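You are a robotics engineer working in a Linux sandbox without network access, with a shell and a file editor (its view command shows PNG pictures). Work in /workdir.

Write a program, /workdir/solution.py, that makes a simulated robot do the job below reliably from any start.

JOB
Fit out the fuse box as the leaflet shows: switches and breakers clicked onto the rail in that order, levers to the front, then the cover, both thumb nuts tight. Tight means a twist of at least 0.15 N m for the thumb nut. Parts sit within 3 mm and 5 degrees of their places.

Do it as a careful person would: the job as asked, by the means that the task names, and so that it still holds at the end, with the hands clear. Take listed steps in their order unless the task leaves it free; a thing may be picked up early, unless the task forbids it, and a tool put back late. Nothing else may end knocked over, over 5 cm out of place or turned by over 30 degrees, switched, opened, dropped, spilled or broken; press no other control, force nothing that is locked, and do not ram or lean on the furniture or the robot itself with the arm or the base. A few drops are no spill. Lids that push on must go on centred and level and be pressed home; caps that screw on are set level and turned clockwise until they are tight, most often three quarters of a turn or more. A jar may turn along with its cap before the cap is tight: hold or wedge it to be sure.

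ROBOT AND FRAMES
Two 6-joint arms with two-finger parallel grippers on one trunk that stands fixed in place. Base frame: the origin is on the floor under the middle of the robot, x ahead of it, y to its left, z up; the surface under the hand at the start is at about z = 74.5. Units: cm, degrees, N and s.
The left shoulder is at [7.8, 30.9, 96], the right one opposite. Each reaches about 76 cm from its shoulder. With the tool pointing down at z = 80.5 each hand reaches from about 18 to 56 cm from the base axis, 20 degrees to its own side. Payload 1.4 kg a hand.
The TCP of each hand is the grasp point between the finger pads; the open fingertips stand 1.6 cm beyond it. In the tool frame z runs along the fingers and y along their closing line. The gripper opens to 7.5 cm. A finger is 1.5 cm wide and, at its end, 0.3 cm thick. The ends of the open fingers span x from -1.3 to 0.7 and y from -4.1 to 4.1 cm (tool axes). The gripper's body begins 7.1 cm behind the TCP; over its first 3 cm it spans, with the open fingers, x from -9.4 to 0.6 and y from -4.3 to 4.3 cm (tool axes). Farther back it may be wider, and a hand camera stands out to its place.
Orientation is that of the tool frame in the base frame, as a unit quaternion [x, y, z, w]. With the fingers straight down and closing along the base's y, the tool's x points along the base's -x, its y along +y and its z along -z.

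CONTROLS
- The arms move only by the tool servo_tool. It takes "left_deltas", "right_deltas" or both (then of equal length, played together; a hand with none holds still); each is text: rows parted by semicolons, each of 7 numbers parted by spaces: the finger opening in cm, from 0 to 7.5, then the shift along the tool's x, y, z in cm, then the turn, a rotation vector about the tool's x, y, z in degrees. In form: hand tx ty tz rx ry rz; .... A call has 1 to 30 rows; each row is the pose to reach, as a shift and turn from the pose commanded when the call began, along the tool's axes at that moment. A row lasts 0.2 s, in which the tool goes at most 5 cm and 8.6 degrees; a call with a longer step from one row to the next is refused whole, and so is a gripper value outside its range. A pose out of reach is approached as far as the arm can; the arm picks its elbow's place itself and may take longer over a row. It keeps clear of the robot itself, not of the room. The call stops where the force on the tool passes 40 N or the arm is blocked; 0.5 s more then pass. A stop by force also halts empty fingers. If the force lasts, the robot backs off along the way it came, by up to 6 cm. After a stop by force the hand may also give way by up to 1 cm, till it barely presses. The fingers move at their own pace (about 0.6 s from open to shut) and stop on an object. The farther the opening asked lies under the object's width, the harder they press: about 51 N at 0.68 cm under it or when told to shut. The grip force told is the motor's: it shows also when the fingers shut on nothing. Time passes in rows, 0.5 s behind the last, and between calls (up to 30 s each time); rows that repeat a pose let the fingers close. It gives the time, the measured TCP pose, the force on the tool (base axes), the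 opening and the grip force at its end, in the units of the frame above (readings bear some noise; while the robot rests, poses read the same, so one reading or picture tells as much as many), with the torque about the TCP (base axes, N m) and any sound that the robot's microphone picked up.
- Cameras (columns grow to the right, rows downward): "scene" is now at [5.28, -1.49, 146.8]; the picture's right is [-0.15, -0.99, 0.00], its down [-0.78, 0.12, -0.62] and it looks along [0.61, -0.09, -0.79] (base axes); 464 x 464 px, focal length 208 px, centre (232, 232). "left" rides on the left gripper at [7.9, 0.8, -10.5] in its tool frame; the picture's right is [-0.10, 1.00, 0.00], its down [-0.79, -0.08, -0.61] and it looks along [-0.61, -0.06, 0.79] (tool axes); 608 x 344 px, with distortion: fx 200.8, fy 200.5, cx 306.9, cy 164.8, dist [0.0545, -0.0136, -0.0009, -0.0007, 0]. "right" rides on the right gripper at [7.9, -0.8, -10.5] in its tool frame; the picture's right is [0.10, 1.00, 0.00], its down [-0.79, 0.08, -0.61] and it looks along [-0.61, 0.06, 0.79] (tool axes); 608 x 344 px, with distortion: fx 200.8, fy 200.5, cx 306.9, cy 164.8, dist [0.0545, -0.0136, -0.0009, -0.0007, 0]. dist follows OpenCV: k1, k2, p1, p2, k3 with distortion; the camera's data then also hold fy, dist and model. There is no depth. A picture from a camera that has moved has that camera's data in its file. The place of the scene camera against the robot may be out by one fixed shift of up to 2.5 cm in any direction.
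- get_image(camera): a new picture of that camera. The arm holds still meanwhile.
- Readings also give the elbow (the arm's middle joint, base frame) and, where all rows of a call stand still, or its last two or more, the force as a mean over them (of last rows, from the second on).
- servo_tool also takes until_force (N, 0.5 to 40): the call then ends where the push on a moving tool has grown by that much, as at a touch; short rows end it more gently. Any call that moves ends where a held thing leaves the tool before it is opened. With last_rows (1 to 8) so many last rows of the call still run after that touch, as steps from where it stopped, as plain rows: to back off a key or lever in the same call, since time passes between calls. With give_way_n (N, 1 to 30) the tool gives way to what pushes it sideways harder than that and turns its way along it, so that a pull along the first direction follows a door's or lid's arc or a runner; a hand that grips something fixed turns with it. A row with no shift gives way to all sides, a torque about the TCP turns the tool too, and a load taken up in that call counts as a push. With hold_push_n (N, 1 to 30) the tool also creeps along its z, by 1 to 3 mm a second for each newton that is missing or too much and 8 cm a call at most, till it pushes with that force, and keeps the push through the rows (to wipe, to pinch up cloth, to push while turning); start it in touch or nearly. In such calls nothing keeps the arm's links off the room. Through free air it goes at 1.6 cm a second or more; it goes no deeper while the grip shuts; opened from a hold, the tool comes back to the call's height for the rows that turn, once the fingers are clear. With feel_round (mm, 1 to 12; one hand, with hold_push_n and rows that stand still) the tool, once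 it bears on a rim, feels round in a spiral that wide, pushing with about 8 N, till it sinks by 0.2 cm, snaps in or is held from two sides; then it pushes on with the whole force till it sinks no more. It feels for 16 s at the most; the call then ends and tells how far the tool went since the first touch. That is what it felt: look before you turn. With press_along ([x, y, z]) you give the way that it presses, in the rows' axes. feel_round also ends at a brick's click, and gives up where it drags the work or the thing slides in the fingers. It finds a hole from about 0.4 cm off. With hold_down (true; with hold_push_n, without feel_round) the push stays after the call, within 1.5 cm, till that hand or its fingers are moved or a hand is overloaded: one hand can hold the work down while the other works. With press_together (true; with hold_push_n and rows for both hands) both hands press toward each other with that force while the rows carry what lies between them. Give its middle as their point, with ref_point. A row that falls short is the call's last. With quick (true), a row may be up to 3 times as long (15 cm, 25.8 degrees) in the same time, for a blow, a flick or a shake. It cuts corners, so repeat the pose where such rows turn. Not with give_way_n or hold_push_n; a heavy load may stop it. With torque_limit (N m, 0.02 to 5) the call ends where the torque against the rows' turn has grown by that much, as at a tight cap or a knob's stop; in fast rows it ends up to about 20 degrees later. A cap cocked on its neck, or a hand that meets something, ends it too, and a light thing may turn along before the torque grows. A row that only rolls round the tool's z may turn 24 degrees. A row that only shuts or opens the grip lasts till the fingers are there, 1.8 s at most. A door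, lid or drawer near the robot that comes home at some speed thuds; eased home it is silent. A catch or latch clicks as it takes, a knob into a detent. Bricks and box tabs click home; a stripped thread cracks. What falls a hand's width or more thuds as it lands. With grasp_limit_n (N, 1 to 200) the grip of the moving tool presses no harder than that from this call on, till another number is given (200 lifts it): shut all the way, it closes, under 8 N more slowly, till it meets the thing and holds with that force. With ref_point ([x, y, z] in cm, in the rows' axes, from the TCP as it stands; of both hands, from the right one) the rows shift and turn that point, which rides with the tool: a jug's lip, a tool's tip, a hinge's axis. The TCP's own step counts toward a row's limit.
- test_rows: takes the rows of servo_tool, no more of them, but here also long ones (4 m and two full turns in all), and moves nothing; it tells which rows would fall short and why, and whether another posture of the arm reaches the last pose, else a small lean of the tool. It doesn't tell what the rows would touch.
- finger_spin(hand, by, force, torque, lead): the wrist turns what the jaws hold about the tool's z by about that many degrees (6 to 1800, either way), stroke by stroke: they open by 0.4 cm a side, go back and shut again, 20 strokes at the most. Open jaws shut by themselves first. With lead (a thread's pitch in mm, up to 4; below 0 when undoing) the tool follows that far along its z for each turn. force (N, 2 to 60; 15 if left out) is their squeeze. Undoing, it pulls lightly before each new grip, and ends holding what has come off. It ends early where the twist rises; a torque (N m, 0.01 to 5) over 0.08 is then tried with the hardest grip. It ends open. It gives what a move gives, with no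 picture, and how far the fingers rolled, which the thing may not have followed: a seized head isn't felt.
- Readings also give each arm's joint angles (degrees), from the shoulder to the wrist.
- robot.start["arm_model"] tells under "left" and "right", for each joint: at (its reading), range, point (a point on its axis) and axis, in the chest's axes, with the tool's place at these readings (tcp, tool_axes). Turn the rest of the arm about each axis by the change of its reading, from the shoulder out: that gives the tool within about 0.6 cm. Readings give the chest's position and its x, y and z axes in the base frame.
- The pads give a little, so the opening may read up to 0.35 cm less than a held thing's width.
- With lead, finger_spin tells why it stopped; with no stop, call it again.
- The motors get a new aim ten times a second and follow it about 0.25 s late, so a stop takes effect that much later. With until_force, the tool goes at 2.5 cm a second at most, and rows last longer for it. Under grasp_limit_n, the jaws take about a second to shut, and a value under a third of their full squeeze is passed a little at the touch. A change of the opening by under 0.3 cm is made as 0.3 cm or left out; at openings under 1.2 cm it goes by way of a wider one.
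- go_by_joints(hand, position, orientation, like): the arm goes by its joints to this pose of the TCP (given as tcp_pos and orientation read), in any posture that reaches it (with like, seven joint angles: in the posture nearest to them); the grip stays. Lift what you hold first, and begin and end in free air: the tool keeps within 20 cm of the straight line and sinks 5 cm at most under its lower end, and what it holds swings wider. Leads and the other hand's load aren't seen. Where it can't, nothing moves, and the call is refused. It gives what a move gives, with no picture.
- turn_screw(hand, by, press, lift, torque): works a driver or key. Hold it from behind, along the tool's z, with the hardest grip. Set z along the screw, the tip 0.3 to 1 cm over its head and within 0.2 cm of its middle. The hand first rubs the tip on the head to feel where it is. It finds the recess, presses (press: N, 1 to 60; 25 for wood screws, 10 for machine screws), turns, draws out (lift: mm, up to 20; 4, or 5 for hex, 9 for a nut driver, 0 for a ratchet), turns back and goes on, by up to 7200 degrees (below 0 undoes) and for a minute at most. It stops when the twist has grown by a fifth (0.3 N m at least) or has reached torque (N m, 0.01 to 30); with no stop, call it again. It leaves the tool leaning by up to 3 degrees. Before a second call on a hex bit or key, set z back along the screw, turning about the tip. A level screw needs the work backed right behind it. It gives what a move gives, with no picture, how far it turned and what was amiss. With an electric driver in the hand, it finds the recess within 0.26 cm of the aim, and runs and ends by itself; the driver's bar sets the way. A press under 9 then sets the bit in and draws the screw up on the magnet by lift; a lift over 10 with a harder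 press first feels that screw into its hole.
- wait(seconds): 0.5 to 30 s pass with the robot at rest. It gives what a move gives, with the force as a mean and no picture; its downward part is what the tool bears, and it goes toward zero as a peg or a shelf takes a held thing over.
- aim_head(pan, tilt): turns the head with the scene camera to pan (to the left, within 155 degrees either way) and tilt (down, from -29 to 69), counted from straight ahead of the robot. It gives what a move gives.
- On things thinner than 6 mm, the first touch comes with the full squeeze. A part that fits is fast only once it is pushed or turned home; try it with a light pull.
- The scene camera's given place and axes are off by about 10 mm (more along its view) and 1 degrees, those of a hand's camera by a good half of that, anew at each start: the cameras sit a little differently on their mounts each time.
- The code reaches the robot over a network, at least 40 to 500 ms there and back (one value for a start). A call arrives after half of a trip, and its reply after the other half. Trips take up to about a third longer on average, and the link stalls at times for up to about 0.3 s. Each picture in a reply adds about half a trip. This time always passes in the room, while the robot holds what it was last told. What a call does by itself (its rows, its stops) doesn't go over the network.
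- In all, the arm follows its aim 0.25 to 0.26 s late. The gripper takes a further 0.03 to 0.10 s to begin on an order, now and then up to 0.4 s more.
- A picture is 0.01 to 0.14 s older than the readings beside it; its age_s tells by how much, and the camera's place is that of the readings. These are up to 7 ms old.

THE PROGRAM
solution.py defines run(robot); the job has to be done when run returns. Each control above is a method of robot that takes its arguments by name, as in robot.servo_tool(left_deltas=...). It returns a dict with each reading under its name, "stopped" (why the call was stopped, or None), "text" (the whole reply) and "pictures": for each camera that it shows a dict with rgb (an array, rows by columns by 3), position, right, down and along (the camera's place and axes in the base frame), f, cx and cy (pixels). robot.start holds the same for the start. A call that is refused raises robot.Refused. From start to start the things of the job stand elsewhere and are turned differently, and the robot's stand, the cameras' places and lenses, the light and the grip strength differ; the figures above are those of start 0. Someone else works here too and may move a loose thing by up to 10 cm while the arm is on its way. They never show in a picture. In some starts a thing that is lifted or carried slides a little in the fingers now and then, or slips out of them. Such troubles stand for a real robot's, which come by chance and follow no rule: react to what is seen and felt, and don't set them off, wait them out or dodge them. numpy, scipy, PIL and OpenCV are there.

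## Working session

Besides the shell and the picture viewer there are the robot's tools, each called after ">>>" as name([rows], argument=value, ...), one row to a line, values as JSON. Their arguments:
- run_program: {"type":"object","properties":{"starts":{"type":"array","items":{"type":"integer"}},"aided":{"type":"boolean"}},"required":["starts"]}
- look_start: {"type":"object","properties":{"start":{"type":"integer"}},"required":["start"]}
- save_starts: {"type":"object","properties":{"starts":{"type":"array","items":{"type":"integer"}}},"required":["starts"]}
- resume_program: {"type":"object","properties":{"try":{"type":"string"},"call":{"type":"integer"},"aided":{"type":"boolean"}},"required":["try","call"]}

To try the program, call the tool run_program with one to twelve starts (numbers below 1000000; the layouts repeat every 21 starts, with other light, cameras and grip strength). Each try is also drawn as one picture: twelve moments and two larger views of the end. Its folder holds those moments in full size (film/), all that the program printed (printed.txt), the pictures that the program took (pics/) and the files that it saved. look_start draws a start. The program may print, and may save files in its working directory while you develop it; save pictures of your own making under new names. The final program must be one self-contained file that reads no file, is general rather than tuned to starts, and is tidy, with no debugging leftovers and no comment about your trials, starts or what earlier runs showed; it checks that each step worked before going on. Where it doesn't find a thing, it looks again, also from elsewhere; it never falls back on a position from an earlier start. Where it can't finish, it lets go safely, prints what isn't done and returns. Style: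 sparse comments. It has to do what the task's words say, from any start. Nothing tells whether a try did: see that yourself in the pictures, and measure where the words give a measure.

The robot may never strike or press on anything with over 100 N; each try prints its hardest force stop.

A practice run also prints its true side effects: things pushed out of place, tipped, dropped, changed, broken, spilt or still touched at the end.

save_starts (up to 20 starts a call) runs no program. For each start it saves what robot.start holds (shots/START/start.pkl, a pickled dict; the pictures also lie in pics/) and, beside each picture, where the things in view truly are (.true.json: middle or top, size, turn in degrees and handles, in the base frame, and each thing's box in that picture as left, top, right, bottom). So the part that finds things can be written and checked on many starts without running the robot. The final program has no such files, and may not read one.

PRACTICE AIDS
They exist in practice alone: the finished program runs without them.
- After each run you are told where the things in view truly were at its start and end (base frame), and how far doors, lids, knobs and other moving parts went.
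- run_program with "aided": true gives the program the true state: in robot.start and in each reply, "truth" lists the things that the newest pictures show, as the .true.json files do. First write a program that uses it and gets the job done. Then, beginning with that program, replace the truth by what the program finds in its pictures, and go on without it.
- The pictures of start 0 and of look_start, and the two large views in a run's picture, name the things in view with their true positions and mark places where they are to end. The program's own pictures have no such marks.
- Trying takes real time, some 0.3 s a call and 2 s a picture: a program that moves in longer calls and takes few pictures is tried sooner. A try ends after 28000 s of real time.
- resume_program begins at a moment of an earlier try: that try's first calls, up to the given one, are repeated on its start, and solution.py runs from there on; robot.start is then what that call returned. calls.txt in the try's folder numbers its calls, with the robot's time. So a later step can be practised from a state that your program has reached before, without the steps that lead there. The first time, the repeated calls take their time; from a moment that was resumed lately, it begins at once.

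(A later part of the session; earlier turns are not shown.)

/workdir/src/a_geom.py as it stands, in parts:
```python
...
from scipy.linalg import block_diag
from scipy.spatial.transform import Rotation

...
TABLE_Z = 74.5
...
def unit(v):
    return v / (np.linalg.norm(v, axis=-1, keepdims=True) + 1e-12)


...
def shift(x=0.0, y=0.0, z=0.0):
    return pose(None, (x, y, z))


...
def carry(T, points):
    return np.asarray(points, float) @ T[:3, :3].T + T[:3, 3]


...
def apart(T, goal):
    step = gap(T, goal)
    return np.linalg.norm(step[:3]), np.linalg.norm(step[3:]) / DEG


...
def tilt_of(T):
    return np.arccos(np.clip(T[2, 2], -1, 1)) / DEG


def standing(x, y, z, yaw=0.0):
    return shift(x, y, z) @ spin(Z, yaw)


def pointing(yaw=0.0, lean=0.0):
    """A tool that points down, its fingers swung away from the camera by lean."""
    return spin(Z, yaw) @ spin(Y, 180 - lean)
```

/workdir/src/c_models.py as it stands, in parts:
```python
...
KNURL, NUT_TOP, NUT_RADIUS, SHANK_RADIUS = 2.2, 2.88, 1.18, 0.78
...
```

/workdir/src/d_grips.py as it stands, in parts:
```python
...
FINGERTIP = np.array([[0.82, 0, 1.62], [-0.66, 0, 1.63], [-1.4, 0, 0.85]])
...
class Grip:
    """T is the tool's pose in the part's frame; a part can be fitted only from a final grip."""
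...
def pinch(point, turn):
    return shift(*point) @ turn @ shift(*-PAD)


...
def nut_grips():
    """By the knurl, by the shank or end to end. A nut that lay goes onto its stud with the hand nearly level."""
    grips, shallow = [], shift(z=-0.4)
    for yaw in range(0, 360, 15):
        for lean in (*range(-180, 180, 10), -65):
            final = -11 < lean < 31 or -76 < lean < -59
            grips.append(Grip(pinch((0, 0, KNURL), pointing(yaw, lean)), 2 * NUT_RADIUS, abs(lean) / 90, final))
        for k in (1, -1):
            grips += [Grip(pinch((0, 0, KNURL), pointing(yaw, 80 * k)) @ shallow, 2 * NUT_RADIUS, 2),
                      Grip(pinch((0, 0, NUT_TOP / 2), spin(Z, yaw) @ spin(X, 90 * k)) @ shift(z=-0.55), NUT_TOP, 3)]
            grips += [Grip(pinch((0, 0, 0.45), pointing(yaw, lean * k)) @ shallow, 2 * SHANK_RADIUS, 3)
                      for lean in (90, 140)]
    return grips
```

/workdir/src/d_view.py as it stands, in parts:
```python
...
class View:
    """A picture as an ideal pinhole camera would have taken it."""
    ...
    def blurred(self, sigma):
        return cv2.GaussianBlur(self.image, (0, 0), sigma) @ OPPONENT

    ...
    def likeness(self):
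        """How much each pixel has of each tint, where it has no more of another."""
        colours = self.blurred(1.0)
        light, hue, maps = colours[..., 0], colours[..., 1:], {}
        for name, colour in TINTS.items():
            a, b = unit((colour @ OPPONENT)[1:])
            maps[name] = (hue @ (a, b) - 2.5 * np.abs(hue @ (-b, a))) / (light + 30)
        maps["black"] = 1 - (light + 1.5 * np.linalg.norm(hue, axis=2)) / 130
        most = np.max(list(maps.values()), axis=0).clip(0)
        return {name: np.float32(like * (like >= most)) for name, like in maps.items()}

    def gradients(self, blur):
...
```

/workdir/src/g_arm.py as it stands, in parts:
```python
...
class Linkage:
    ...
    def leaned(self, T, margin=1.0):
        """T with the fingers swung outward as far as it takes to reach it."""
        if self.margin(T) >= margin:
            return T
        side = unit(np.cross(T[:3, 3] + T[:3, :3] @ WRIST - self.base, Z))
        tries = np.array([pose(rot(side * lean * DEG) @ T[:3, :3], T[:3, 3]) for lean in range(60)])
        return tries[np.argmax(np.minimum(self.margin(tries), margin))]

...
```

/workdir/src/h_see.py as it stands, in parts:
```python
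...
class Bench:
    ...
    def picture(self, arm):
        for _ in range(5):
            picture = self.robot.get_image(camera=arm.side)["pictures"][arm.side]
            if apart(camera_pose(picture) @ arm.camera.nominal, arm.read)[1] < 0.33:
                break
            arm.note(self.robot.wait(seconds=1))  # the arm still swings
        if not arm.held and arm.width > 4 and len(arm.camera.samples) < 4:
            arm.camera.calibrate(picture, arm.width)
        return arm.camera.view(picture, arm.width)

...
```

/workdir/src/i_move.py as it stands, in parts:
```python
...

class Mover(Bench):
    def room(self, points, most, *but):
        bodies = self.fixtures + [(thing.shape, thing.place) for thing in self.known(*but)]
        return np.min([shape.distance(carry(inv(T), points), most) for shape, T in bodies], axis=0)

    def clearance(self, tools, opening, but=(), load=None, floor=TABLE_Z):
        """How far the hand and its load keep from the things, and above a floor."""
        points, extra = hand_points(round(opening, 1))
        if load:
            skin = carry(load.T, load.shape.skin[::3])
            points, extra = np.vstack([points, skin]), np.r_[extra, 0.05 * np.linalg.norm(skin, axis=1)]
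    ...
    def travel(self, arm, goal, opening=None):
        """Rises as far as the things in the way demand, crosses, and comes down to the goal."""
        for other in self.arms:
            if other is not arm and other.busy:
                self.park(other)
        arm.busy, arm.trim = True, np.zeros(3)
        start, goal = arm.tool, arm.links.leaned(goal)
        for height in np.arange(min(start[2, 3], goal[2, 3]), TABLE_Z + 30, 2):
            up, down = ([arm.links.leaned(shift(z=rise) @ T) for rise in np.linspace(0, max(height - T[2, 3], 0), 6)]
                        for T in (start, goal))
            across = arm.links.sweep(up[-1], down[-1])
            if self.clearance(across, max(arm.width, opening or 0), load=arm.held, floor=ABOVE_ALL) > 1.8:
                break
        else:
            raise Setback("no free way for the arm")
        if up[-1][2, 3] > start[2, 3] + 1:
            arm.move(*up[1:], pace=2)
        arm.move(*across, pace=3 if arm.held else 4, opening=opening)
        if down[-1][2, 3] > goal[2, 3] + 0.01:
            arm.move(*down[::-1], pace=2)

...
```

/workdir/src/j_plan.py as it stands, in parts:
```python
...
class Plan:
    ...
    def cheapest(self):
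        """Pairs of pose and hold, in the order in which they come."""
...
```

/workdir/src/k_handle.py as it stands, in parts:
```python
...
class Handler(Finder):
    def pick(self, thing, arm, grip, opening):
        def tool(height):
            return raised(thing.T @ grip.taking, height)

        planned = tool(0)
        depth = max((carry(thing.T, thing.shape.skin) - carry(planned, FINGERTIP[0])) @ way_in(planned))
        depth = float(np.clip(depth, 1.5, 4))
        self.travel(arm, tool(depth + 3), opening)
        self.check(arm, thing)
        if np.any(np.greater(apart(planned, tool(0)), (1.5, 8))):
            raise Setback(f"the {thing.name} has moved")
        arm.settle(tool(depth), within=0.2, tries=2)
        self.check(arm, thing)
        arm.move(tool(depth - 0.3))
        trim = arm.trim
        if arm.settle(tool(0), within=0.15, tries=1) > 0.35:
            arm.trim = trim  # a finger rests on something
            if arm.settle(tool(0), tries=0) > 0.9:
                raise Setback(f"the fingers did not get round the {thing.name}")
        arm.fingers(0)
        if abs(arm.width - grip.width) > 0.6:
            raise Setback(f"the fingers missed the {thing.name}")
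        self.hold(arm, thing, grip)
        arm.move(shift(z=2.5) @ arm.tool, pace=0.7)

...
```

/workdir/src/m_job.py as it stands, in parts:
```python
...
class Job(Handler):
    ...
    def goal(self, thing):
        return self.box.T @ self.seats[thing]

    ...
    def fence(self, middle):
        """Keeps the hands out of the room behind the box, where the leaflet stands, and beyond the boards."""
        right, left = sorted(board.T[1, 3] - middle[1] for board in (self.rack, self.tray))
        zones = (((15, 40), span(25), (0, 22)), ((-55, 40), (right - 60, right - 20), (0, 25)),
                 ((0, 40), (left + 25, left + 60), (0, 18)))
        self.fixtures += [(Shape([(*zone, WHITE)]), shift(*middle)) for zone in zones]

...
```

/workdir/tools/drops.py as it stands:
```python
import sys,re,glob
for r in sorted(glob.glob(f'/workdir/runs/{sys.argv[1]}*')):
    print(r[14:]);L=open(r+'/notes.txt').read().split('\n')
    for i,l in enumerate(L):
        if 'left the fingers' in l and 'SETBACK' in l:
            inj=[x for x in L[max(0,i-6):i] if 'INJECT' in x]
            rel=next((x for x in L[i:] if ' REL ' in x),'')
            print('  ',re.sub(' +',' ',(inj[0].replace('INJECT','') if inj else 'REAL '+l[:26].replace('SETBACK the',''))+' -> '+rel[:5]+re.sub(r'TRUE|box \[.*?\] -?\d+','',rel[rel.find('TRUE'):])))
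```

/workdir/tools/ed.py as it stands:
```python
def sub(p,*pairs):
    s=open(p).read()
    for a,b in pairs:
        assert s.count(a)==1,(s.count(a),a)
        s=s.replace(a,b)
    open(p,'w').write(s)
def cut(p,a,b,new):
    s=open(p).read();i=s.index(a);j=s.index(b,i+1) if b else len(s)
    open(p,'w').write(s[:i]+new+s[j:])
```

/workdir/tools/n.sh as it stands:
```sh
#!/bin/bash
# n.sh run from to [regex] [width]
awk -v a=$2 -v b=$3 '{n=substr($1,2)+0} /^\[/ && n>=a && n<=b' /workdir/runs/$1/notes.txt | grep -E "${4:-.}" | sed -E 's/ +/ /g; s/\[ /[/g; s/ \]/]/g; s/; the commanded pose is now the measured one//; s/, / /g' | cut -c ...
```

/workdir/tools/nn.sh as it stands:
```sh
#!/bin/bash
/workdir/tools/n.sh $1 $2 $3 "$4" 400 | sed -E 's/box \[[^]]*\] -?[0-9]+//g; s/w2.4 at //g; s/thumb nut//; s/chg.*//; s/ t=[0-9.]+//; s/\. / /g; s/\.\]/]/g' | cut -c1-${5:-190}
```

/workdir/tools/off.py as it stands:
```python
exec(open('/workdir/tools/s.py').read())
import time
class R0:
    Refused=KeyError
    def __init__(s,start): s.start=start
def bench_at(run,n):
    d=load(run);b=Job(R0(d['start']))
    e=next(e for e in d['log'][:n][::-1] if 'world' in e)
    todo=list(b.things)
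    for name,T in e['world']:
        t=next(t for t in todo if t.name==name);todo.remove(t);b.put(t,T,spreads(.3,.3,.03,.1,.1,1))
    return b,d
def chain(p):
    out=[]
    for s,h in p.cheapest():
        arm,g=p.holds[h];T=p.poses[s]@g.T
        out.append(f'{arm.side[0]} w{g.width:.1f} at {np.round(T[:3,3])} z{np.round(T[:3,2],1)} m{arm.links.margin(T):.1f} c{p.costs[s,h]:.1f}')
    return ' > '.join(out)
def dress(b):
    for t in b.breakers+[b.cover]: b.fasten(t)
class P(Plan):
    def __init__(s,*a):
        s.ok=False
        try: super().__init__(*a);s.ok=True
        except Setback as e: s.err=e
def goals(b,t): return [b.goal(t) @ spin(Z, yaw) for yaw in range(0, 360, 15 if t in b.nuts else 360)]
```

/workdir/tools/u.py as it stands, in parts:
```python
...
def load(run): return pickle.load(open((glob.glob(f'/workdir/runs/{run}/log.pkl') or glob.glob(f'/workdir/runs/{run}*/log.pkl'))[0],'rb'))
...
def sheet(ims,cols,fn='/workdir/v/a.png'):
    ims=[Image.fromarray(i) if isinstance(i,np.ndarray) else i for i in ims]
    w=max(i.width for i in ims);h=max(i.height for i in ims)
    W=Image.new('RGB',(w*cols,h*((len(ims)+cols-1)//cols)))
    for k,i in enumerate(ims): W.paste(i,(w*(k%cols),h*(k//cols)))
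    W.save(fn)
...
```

```bash
cd /workdir; python3 tools/drops.py 01 | grep -B0 -E "REAL" | cut -c1-150; cat tools/s.py tools/u.py
```

```text
import sys;sys.path.insert(0,'/workdir/tools')
from u import *
exec(''.join(open(f).read() for f in sorted(glob.glob('/workdir/src/[a-z]_*.py'))))
def ori(x, y, z, yaw=0, lean=0, roll=0): return shift(x, y, z) @ pointing(yaw, lean) @ spin(X, -roll)
def show(T): return np.r_[T[:3, 3], rotvec(T[:3, :3]) / DEG]
def showgap(a, b): g = gap(a, b); return np.r_[g[:3], g[3:] / DEG]
K={'left':Linkage((6,30,96)),'right':Linkage((6,-30,96))}
import pickle,glob,numpy as np,cv2
from PIL import Image,ImageDraw
np.set_printoptions(precision=2,suppress=True,linewidth=200)
def load(run): return pickle.load(open((glob.glob(f'/workdir/runs/{run}/log.pkl') or glob.glob(f'/workdir/runs/{run}*/log.pkl'))[0],'rb'))
def pics(d):
    out=[];last=d['start']
    for i,e in enumerate(d['log']):
        if 'clock' in e['r']: last=e['r']
        for cam,p in e['r'].get('pictures',{}).items(): out.append(dict(i=i+1,tag=e['tag'],cam=cam,p=p,rd=last,truth=e['r'].get('truth')))
    return out
def sheet(ims,cols,fn='/workdir/v/a.png'):
    ims=[Image.fromarray(i) if isinstance(i,np.ndarray) else i for i in ims]
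    w=max(i.width for i in ims);h=max(i.height for i in ims)
    W=Image.new('RGB',(w*cols,h*((len(ims)+cols-1)//cols)))
    for k,i in enumerate(ims): W.paste(i,(w*(k%cols),h*(k//cols)))
    W.save(fn)
def zoom(rgb,box,sc,gamma=1,ticks=20):
    x0,y0,x1,y1=box
    a=(255*(rgb[y0:y1,x0:x1]/255.)**gamma).astype(np.uint8)
    im=Image.fromarray(a).resize((int((x1-x0)*sc),int((y1-y0)*sc)),Image.BICUBIC);D=ImageDraw.Draw(im)
    if ticks:
        for x in range(-(-x0//ticks)*ticks,x1,ticks):
            D.text(((x-x0+.5)*sc+2,0),str(x),fill='yellow')
            for y in range(-(-y0//ticks)*ticks,y1,ticks):
                u,v=(x-x0+.5)*sc,(y-y0+.5)*sc;D.ellipse((u-1,v-1,u+1,v+1),fill='red')
        for y in range(-(-y0//ticks)*ticks,y1,ticks): D.text((0,(y-y0+.5)*sc),str(y),fill='yellow')
    return imTraceback (most recent call last):
  File "/workdir/tools/drops.py", line 3, in <module>
    print(r[14:]);L=open(r+'/notes.txt').read().split('\n')
                    ~~~~^^^^^^^^^^^^^^^^
FileNotFoundError: [Errno 2] No such file or directory: '/workdir/runs/015_start1/notes.txt'
```

```bash
cd /workdir; for r in 016 017 018 019; do python3 tools/drops.py $r 2>/dev/null | grep -E "REAL" | cut -c1-150; done
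```

```text
   REAL [107] purple p -> [115] [ 1.4 42.8 4.8] yaw -1.0 tilt 0 
   REAL [81] red part -> [95] [-0.17 4.2 4.3 ] yaw 15.0 tilt 90 
   REAL [129] red part -> [137] [-8.04 36.67 1.8 ] yaw 6.0 tilt 90 
   REAL [494] cover le -> [502] [ 15.58 -33.13 3. ] yaw 1.0 tilt 0 
   REAL [513] cover le -> [521] [ 15.57 -26.73 2.9 ] yaw 1.0 tilt 4 
   REAL [305] blue par -> 
   REAL [86] orange pa -> [94] [15.7 25.8 3.6] yaw -3.0 tilt 0 
   REAL [208] yellow p -> [216] [-13. 31.4 0.9] yaw 100.0 tilt 90 
   REAL [421] cover le -> [429] [ 9.2 -34. 3. ] yaw -2.0 tilt 0 
   REAL [100] red part -> [108] [-7.1 48.6 3.6] yaw 37.0 tilt 0 
   REAL [559] green pa -> 
   REAL [79] red part -> [91] [22.7 20.6 4.1] yaw 24.0 tilt 90 
```

```bash
cd /workdir; cat /tmp/t2.py; python3 - <<'E'
exec(open('tools/ed.py').read())
sub('src/i_move.py',
('''        for height in np.arange(min(start[2, 3], goal[2, 3]), TABLE_Z + 30, 2):
            up, down = ([arm.links.leaned(shift(z=rise) @ T) for rise in np.linspace(0, max(height - T[2, 3], 0), 6)]
                        for T in (start, goal))
''','''        for leash, height in itertools.product((np.inf, 15), np.arange(min(start[2, 3], goal[2, 3]), TABLE_Z + 30, 2)):
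            up, down = (ascent(arm.links, T, height, leash) for T in (start, goal))
'''),
('if up[-1][2, 3] > start[2, 3] + 1:','if apart(start, up[-1])[0] > 1:'),
('if down[-1][2, 3] > goal[2, 3] + 0.01:','if apart(down[-1], goal)[0] > 0.01:'),
('''

class Mover(Bench):''','''

def ascent(links, T, height, leash):
    """Poses from T up to a height, and then inward to within leash of the middle of the arm's reach."""
    poses = [shift(z=rise) @ T for rise in np.linspace(0, max(height - T[2, 3], 0), 6)]
    inward = (links.base + 28 * X - T[:3, 3])[:2]
    if np.linalg.norm(inward) > leash:
        poses.append(shift(*inward - leash * unit(inward)) @ poses[-1])
    return [links.leaned(step) for step in poses]


class Mover(Bench):'''))
E
tools/nn.sh 019_start31 572 600 "INJECT|SETBACK|PLAN|REL|servo" 260 | tail -16
```

```text
exec(open('/workdir/tools/off.py').read())
b,d=bench_at('018_start13',695);b.fence(np.array([54,-2.5,74.5]));dress(b)
t=b.nuts[0];print(t.middle,tilt_of(t.T));b.level(t);p=P(b,t,goals(b,t));print(chain(p) if p.ok else p.err)
b,d=bench_at('018_start16',303);b.fence(np.array([54,-12.5,74.5]))
for t in b.breakers[:4]: b.fasten(t)
t=b.breakers[4]
for x,y in ((20.4,22.7),(20,5),(22,35),(18,15),(22,-5)):
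  for k in (0,1,3):
    ok=''
    for yaw in range(0,360,60):
        t.T=standing(x,y,74.5,yaw-21)@t.stances[k];p=P(b,t,goals(b,t));ok+=str(len(p.cheapest())//2) if p.ok else '-'
    print(x,y,k,ok)
for pt in ((22,23,76.5),(22,0,76.5),(22,35,76.5),(20,30,76.5)):
    for turn,lean in ((-30,10),(0,25),(60,0)):
        T=b.vantage(b.left,np.array(pt,float),26,turn,lean);print(pt,turn,T[:3,3],T[:3,2],round(b.left.links.margin(T),1),round(b.clearance([T],7.5,floor=ABOVE_ALL),1))
[586] servo l [26.19 -30.16 87.85] F [1.2 -3.3 0.4] g 3.6 0.0 
[587] servo l [26.14 -30.12 82.17] F [0.8 -0.7 0.4] g 3.6 0.0 
[588] REL  [-2.66 -42.5 -4.43 104.39 -145.9 3.86] TRUE [-13.4 -28.6 1.4] yaw -6.0 tilt 180  TRUE [0.1 -11.8 9.4] yaw 30.0 tilt 0 
[589] servo l [25.99 -30.09 79.25] F [-0.4 0.3 -0.5] g 3.6 0.1 
[590] servo l [26.34 -30.05 79.17] F [-0.4 0.3 0.5] g 3.6 0.1 
[591] REL  [-2.55 -42.46 -4.42 103.76 -145.79 4.07] TRUE [-13.4 -28.6 1.4] yaw -6.0 tilt 180  TRUE [0.1 -11.8 9.4] yaw 30.0 tilt 0 
[592] servo l [26.38 -29.98 78.63] F [-1.8 4.6 0.4] g 3.6 0.1 
[593] servo l [26.46 -30.16 77.7] F [0.8 -0.4 -0.6] g 3.6 0.1 
[594] servo l [26.57 -30.01 77.32] F [-0.6 -0.4 -0.1] g 3.6 0.0 
[595] servo l [26.55 -30.03 77.27] F [-0.05 -0.58 0.49] g 2.2 54.2 
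[595] SETBACK the fingers missed the 
[596] servo l [26.45 -29.9 76.87] F [0.44 -0.31 0.22] g 3.6 0.1 
[597] servo l [26.45 -29.73 80.64] F [-0.7 -0.1 -0.3] g 3.6 0.0 
[598] servo l [26.03 -29.56 86.11] F [-0.4 2.2 -0.5] g 3.6 0.1 
[599] servo l [25.94 42.65 96.7] F [-0.9 -0.2 0.5] g 7.51 0.0 
[600] servo r [23.92 -31.12 87.61] F [0.1 0.5 0.5] g 7.51 0.0 
```

```bash
cd /workdir; grep -n "leash" src/i_move.py | head -3; cat > /tmp/t3.py <<'E'
exec(open('/workdir/tools/off.py').read())
b,d=bench_at('019_start31',591);b.fence(np.array([54,-12.5,74.5]));dress(b)
t=min((n for n in b.nuts if n.T is not None),key=lambda n:n.T[2,2]);print(t.middle,tilt_of(t.T))
p=P(b,t,goals(b,t));print(chain(p) if p.ok else p.err)
base=[g for g in t.grips if not(g.width<2 and abs(g.T[2,2])>0.3)]
for z,sh,leans in ((1.9,-0.4,(140,)),(1.6,-0.4,(140,)),(1.3,-0.4,(140,)),(1.3,-0.4,(130,)),(1.6,-0.4,(150,))):
    t.grips=base+[Grip(pinch((0,0,z),pointing(yaw,l*k))@shift(z=sh),2*NUT_RADIUS,3) for yaw in range(0,360,15) for l in leans for k in (1,-1)]
    print(z,sh,leans,[ (2.88-carry(g.T,FINGERTIP)[:,2]).round(2) for g in t.grips[-2:]])
    ok=''
    for x,y in ((26,-30),(35,-22),(45,20),(50,-25),(24,10),(54,25)):
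        t.T=standing(x,y,74.5)@t.stances[3];p=P(b,t,goals(b,t));ok+=str(len(p.cheapest())//2) if p.ok else '-'
        if x==26: print(chain(p) if p.ok else p.err)
    print(ok)
print([ (2.88-carry(g.T,FINGERTIP)[:,2]).round(2) for g in nut_grips() if g.width<2 and abs(g.T[2,2])>0.3][:2])
E
python3 /tmp/t3.py
```

```text
8:def ascent(links, T, height, leash):
9:    """Poses from T up to a height, and then inward to within leash of the middle of the arm's reach."""
12:    if np.linalg.norm(inward) > leash:
[ 25.7  -31.8   76.13] 177.07987914291695
l w1.6 at [ 26. -31.  78.] z[-0.  -0.7 -0.7] m1.6 c3.9 > l w1.6 at [29. 24. 77.] z[-0.4 -0.5 -0.8] m8.0 c4.9 > r w2.4 at [28. 21. 76.] z[ 0.1  0.7 -0.7] m6.0 c2.5 > r w2.4 at [ 39. -16.  84.] z[-0.2  0.8 -0.5] m5.9 c1.7
1.9 -0.4 (140,) [array([1.15, 0.19, 0.31]), array([0.09, 1.04, 2.11])]
the thumb nut can't be gripped where it is
------
1.6 -0.4 (140,) [array([1.45, 0.49, 0.61]), array([0.39, 1.34, 2.41])]
the thumb nut can't be gripped where it is
------
1.3 -0.4 (140,) [array([1.75, 0.79, 0.91]), array([0.69, 1.64, 2.71])]
the thumb nut can't be gripped where it is
------
1.3 -0.4 (130,) [array([1.91, 0.77, 0.7 ]), array([0.65, 1.78, 2.85])]
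the thumb nut can't be gripped where it is
------
1.6 -0.4 (150,) [array([1.28, 0.53, 0.84]), array([0.46, 1.19, 2.24])]
r w2.4 at [ 27. -30.  77.] z[-0.5  0.  -0.9] m7.2 c3.2 > r w2.4 at [39. 19. 77.] z[ 0.6  0.2 -0.7] m3.1 c3.5 > l w2.4 at [41. 20. 77.] z[ 0.  0. -1.] m6.4 c1.3 > l w2.4 at [28. 22. 77.] z[-0. -0. -1.] m6.6 c1.4 > r w2.4 at [28. 21. 76.] z[ 0.1  0.7 -0.7] m6.0 c2.5 > r w2.4 at [ 39. -16.  84.] z[-0.2  0.8 -0.5] m5.9 c1.7
32----
[array([2.6 , 1.64, 1.76]), array([1.54, 2.49, 3.56])]
```

```bash
cd /workdir; python3 - <<'E'
exec(open('tools/ed.py').read())
sub('src/d_grips.py',('''            grips += [Grip(pinch((0, 0, 0.45), pointing(yaw, lean * k)) @ shallow, 2 * SHANK_RADIUS, 3)
                      for lean in (90, 140)]''','''            grips += [Grip(pinch((0, 0, z), pointing(yaw, lean * k)) @ shallow, 2 * SHANK_RADIUS, 3)
                      for z, lean in ((0.45, 90), (0.15, 140))]'''))
sub('src/k_handle.py',('abs(arm.width - grip.width) > 0.6','abs(arm.width - grip.width) > 0.75'))
E
cat > /tmp/t3.py <<'E'
exec(open('/workdir/tools/off.py').read())
b,d=bench_at('019_start31',591);b.fence(np.array([54,-12.5,74.5]));dress(b)
t=min((n for n in b.nuts if n.T is not None),key=lambda n:n.T[2,2]);print(t.middle,tilt_of(t.T))
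ok=''
for x,y in ((26,-30),(35,-22),(45,20),(50,-25),(24,10),(54,25)):
    t.T=standing(x,y,74.5)@t.stances[3];p=P(b,t,goals(b,t));ok+=str(len(p.cheapest())//2) if p.ok else '-'
print(ok)
E
python3 /tmp/t3.py; tools/nn.sh 019_start28 406 474 "RANK|pic" 200 | grep -A1 pic | grep -v "^--" | paste - - | cut -c1-200 | head -14;  tools/nn.sh 019_start27 320 385 "RANK" 200 | head -14
```

```text
[ 25.7  -31.8   76.13] 177.07987914291695
22--2-
[412] pic left	[412] RANK black part 0 cpu 152
[414] pic left	[416] pic left
[416] RANK black part 0 cpu 158	[418] pic left
[418] RANK black part 0 cpu 165	[420] pic left
[420] RANK black part 1 cpu 171	[422] pic left
[422] RANK black part 0 cpu 177	[424] pic left
[424] RANK black part 0 cpu 183	[426] pic left
[426] RANK black part 0 cpu 190	[428] pic left
[428] RANK black part 0 cpu 196	[430] pic left
[430] RANK black part 1 cpu 205	[432] pic left
[432] RANK black part 0 cpu 212	[434] pic left
[434] RANK black part 1 [30.5 31.1 80.1] t101 y179 [-0.3 -0 -0 0.7]; cpu 215	[436] pic left
[436] RANK black part 4 [30.5 31.1 80.1] t101 y179 [-0 -0 0.6 -0.4]; cpu 224	[438] pic left
[438] RANK black part 1 [30.2 31.5 80] t100 y-178 [-0 0.6 -0.4 0.4]; cpu 231	[440] pic left
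[325] RANK black part 1 [40.7 9.7 82.3] t51 y174 [0.1]; cpu 148
[327] RANK black part 1 cpu 153
[329] RANK black part 0 cpu 158
[331] RANK black part 0 cpu 163
[333] RANK black part 0 cpu 168
[335] RANK black part 0 cpu 172
[337] RANK black part 0 cpu 177
[339] RANK black part 0 cpu 182
[341] RANK black part 4 cpu 188
[343] RANK black part 0 cpu 194
[345] RANK black part 0 cpu 199
[347] RANK black part 0 cpu 205
[349] RANK black part 0 cpu 210
[351] RANK black part 0 cpu 216
```

```bash
cd /workdir; cat > /tmp/t4.py <<'E'
exec(open('/workdir/tools/off.py').read())
ims=[]
for run,ns in (('019_start28',(412,416,434)),('019_start27',(325,333,337)),('019_start26',(392,394,396))):
    d=load(run)['log']
    for n in ns:
        while d[n-1]['tag']!='get_image': n+=1
        p=next(iter(d[n-1]['r']['pictures'].values()));v=View(p)
        c=v.blurred(1.0);like=np.float32((c[...,0]-2*np.linalg.norm(c[...,1:],axis=2))/140)
        size=3*200/28
        pk=cv2.GaussianBlur(like,(0,0),.35*size)-cv2.GaussianBlur(like,(0,0),size)
        im=np.clip(v.image,0,255).astype(np.uint8)
        vv,u=np.nonzero((pk==cv2.dilate(pk,np.ones((2*int(size)+1,)*2)))&(pk>0.015))
        for k,(x,y) in enumerate(np.c_[u,vv][np.argsort(-pk[vv,u])]): cv2.putText(im,str(k),(int(x)-4,int(y)+4),0,.4,(255,0,0))
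        ims.append(im)
sheet(ims,3)
E
python3 /tmp/t4.py
```

```text
(no output)
```

View /workdir/v/a.png

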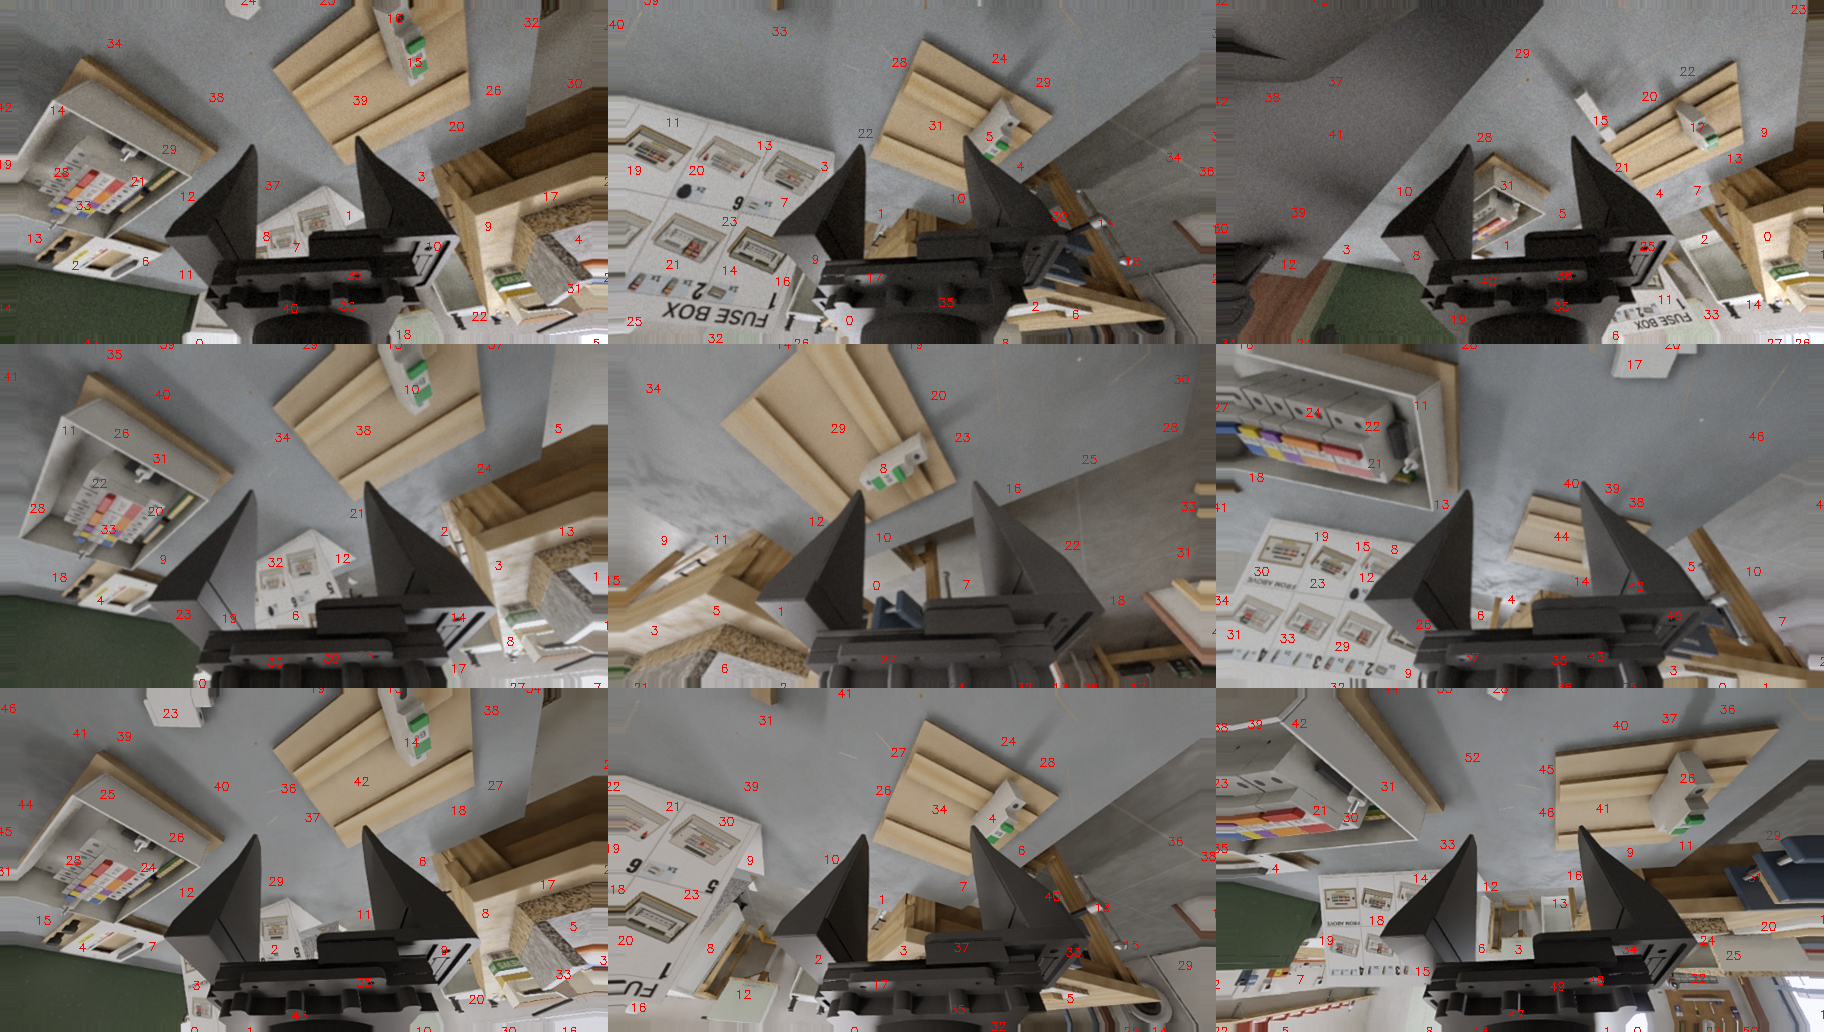

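```bash
cd /workdir; python3 - <<'E'
exec(open('tools/off.py').read())
for run in ('019_start28','019_start27'):
    d=load(run)['log'];last=None
    for i,e in enumerate(d):
        for t in e['r'].get('truth') or []:
            if t['name'].startswith('black'): last=(i+1,t['centre'],t['yaw'],t['tilt'],t['foot_top_z'])
    print(last)
    print([i+1 for i,e in enumerate(d) if i>320 and e['tag']=='get_image' and any(t['name'].startswith('black') for t in e['r'].get('truth') or [])][:60])
E
python3 - <<'E'
import os;os.chdir('/workdir')
exec(open('tools/ed.py').read())
sub('src/a_geom.py',('from scipy.spatial','from scipy.ndimage import percentile_filter\nfrom scipy.spatial'))
sub('src/d_view.py',('''        """How much each pixel has of each tint, where it has no more of another."""''','''        """How much each pixel has of its plainest tint, and how much whiter it is than most of what is round it."""'''),
('''        return {name: np.float32(like * (like >= most)) for name, like in maps.items()}
''','''        maps = {name: np.float32(like * (like >= most)) for name, like in maps.items()}
        white = (light - 1.5 * np.linalg.norm(hue, axis=2)) / 130
        around = percentile_filter(cv2.blur(white, (8, 8))[4::8, 4::8], 70, 15)
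        return {**maps, "white": np.maximum(white - cv2.resize(around, white.shape[::-1]), 0)}
'''))
E
cat > /tmp/t4.py <<'E'
exec(open('/workdir/tools/off.py').read())
ims=[]
for run,ns in (('019_start28',(412,434)),('019_start27',(333,337)),('019_start26',(392,396))):
    d=load(run)['log']
    for n in ns:
        while d[n-1]['tag']!='get_image': n+=1
        p=next(iter(d[n-1]['r']['pictures'].values()));v=View(p)
        like=v.likeness['white']
        size=3*200/28
        pk=cv2.GaussianBlur(like,(0,0),.35*size)-cv2.GaussianBlur(like,(0,0),size)
        im=np.repeat(np.clip(like*600,0,255).astype(np.uint8)[...,None],3,2)
        vv,u=np.nonzero((pk==cv2.dilate(pk,np.ones((2*int(size)+1,)*2)))&(pk>0.015))
        for k,(x,y) in enumerate(np.c_[u,vv][np.argsort(-pk[vv,u])]): cv2.putText(im,'%d'%(100*pk[y,x]),(int(x)-4,int(y)+8),0,.4,(255,0,0))
        ims.append(im)
sheet(ims,2)
E
python3 /tmp/t4.py
```

```text
(730, [33.0, 31.0, 77.8], -91.0, 165, [73.2, 82.5])
[326, 333, 335, 338, 343, 345, 348, 350, 355, 359, 365, 369, 371, 376, 380, 384, 390, 397, 400, 405, 412, 414, 416, 418, 420, 422, 424, 426, 428, 430, 432, 434, 436, 438, 440, 442, 445, 447, 449, 451, 453, 455, 457, 459, 461, 463, 465, 467, 470, 472, 474, 477, 479, 481, 483, 485, 487, 489, 491, 493]
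(643, [19.7, 28.6, 75.4], -74.0, 90, [74.5, 76.2])
[325, 327, 329, 331, 333, 335, 337, 339, 341, 343, 345, 347, 349, 351, 354, 356, 358, 360, 362, 364, 366, 368, 370, 372, 374, 376, 379, 381, 383, 385, 388, 390, 392, 394, 396, 398, 400, 402, 404, 406, 408, 410, 412, 414, 416, 419, 421, 423, 425, 427, 429, 431, 433, 435, 437, 439, 441, 443, 446, 448]
```

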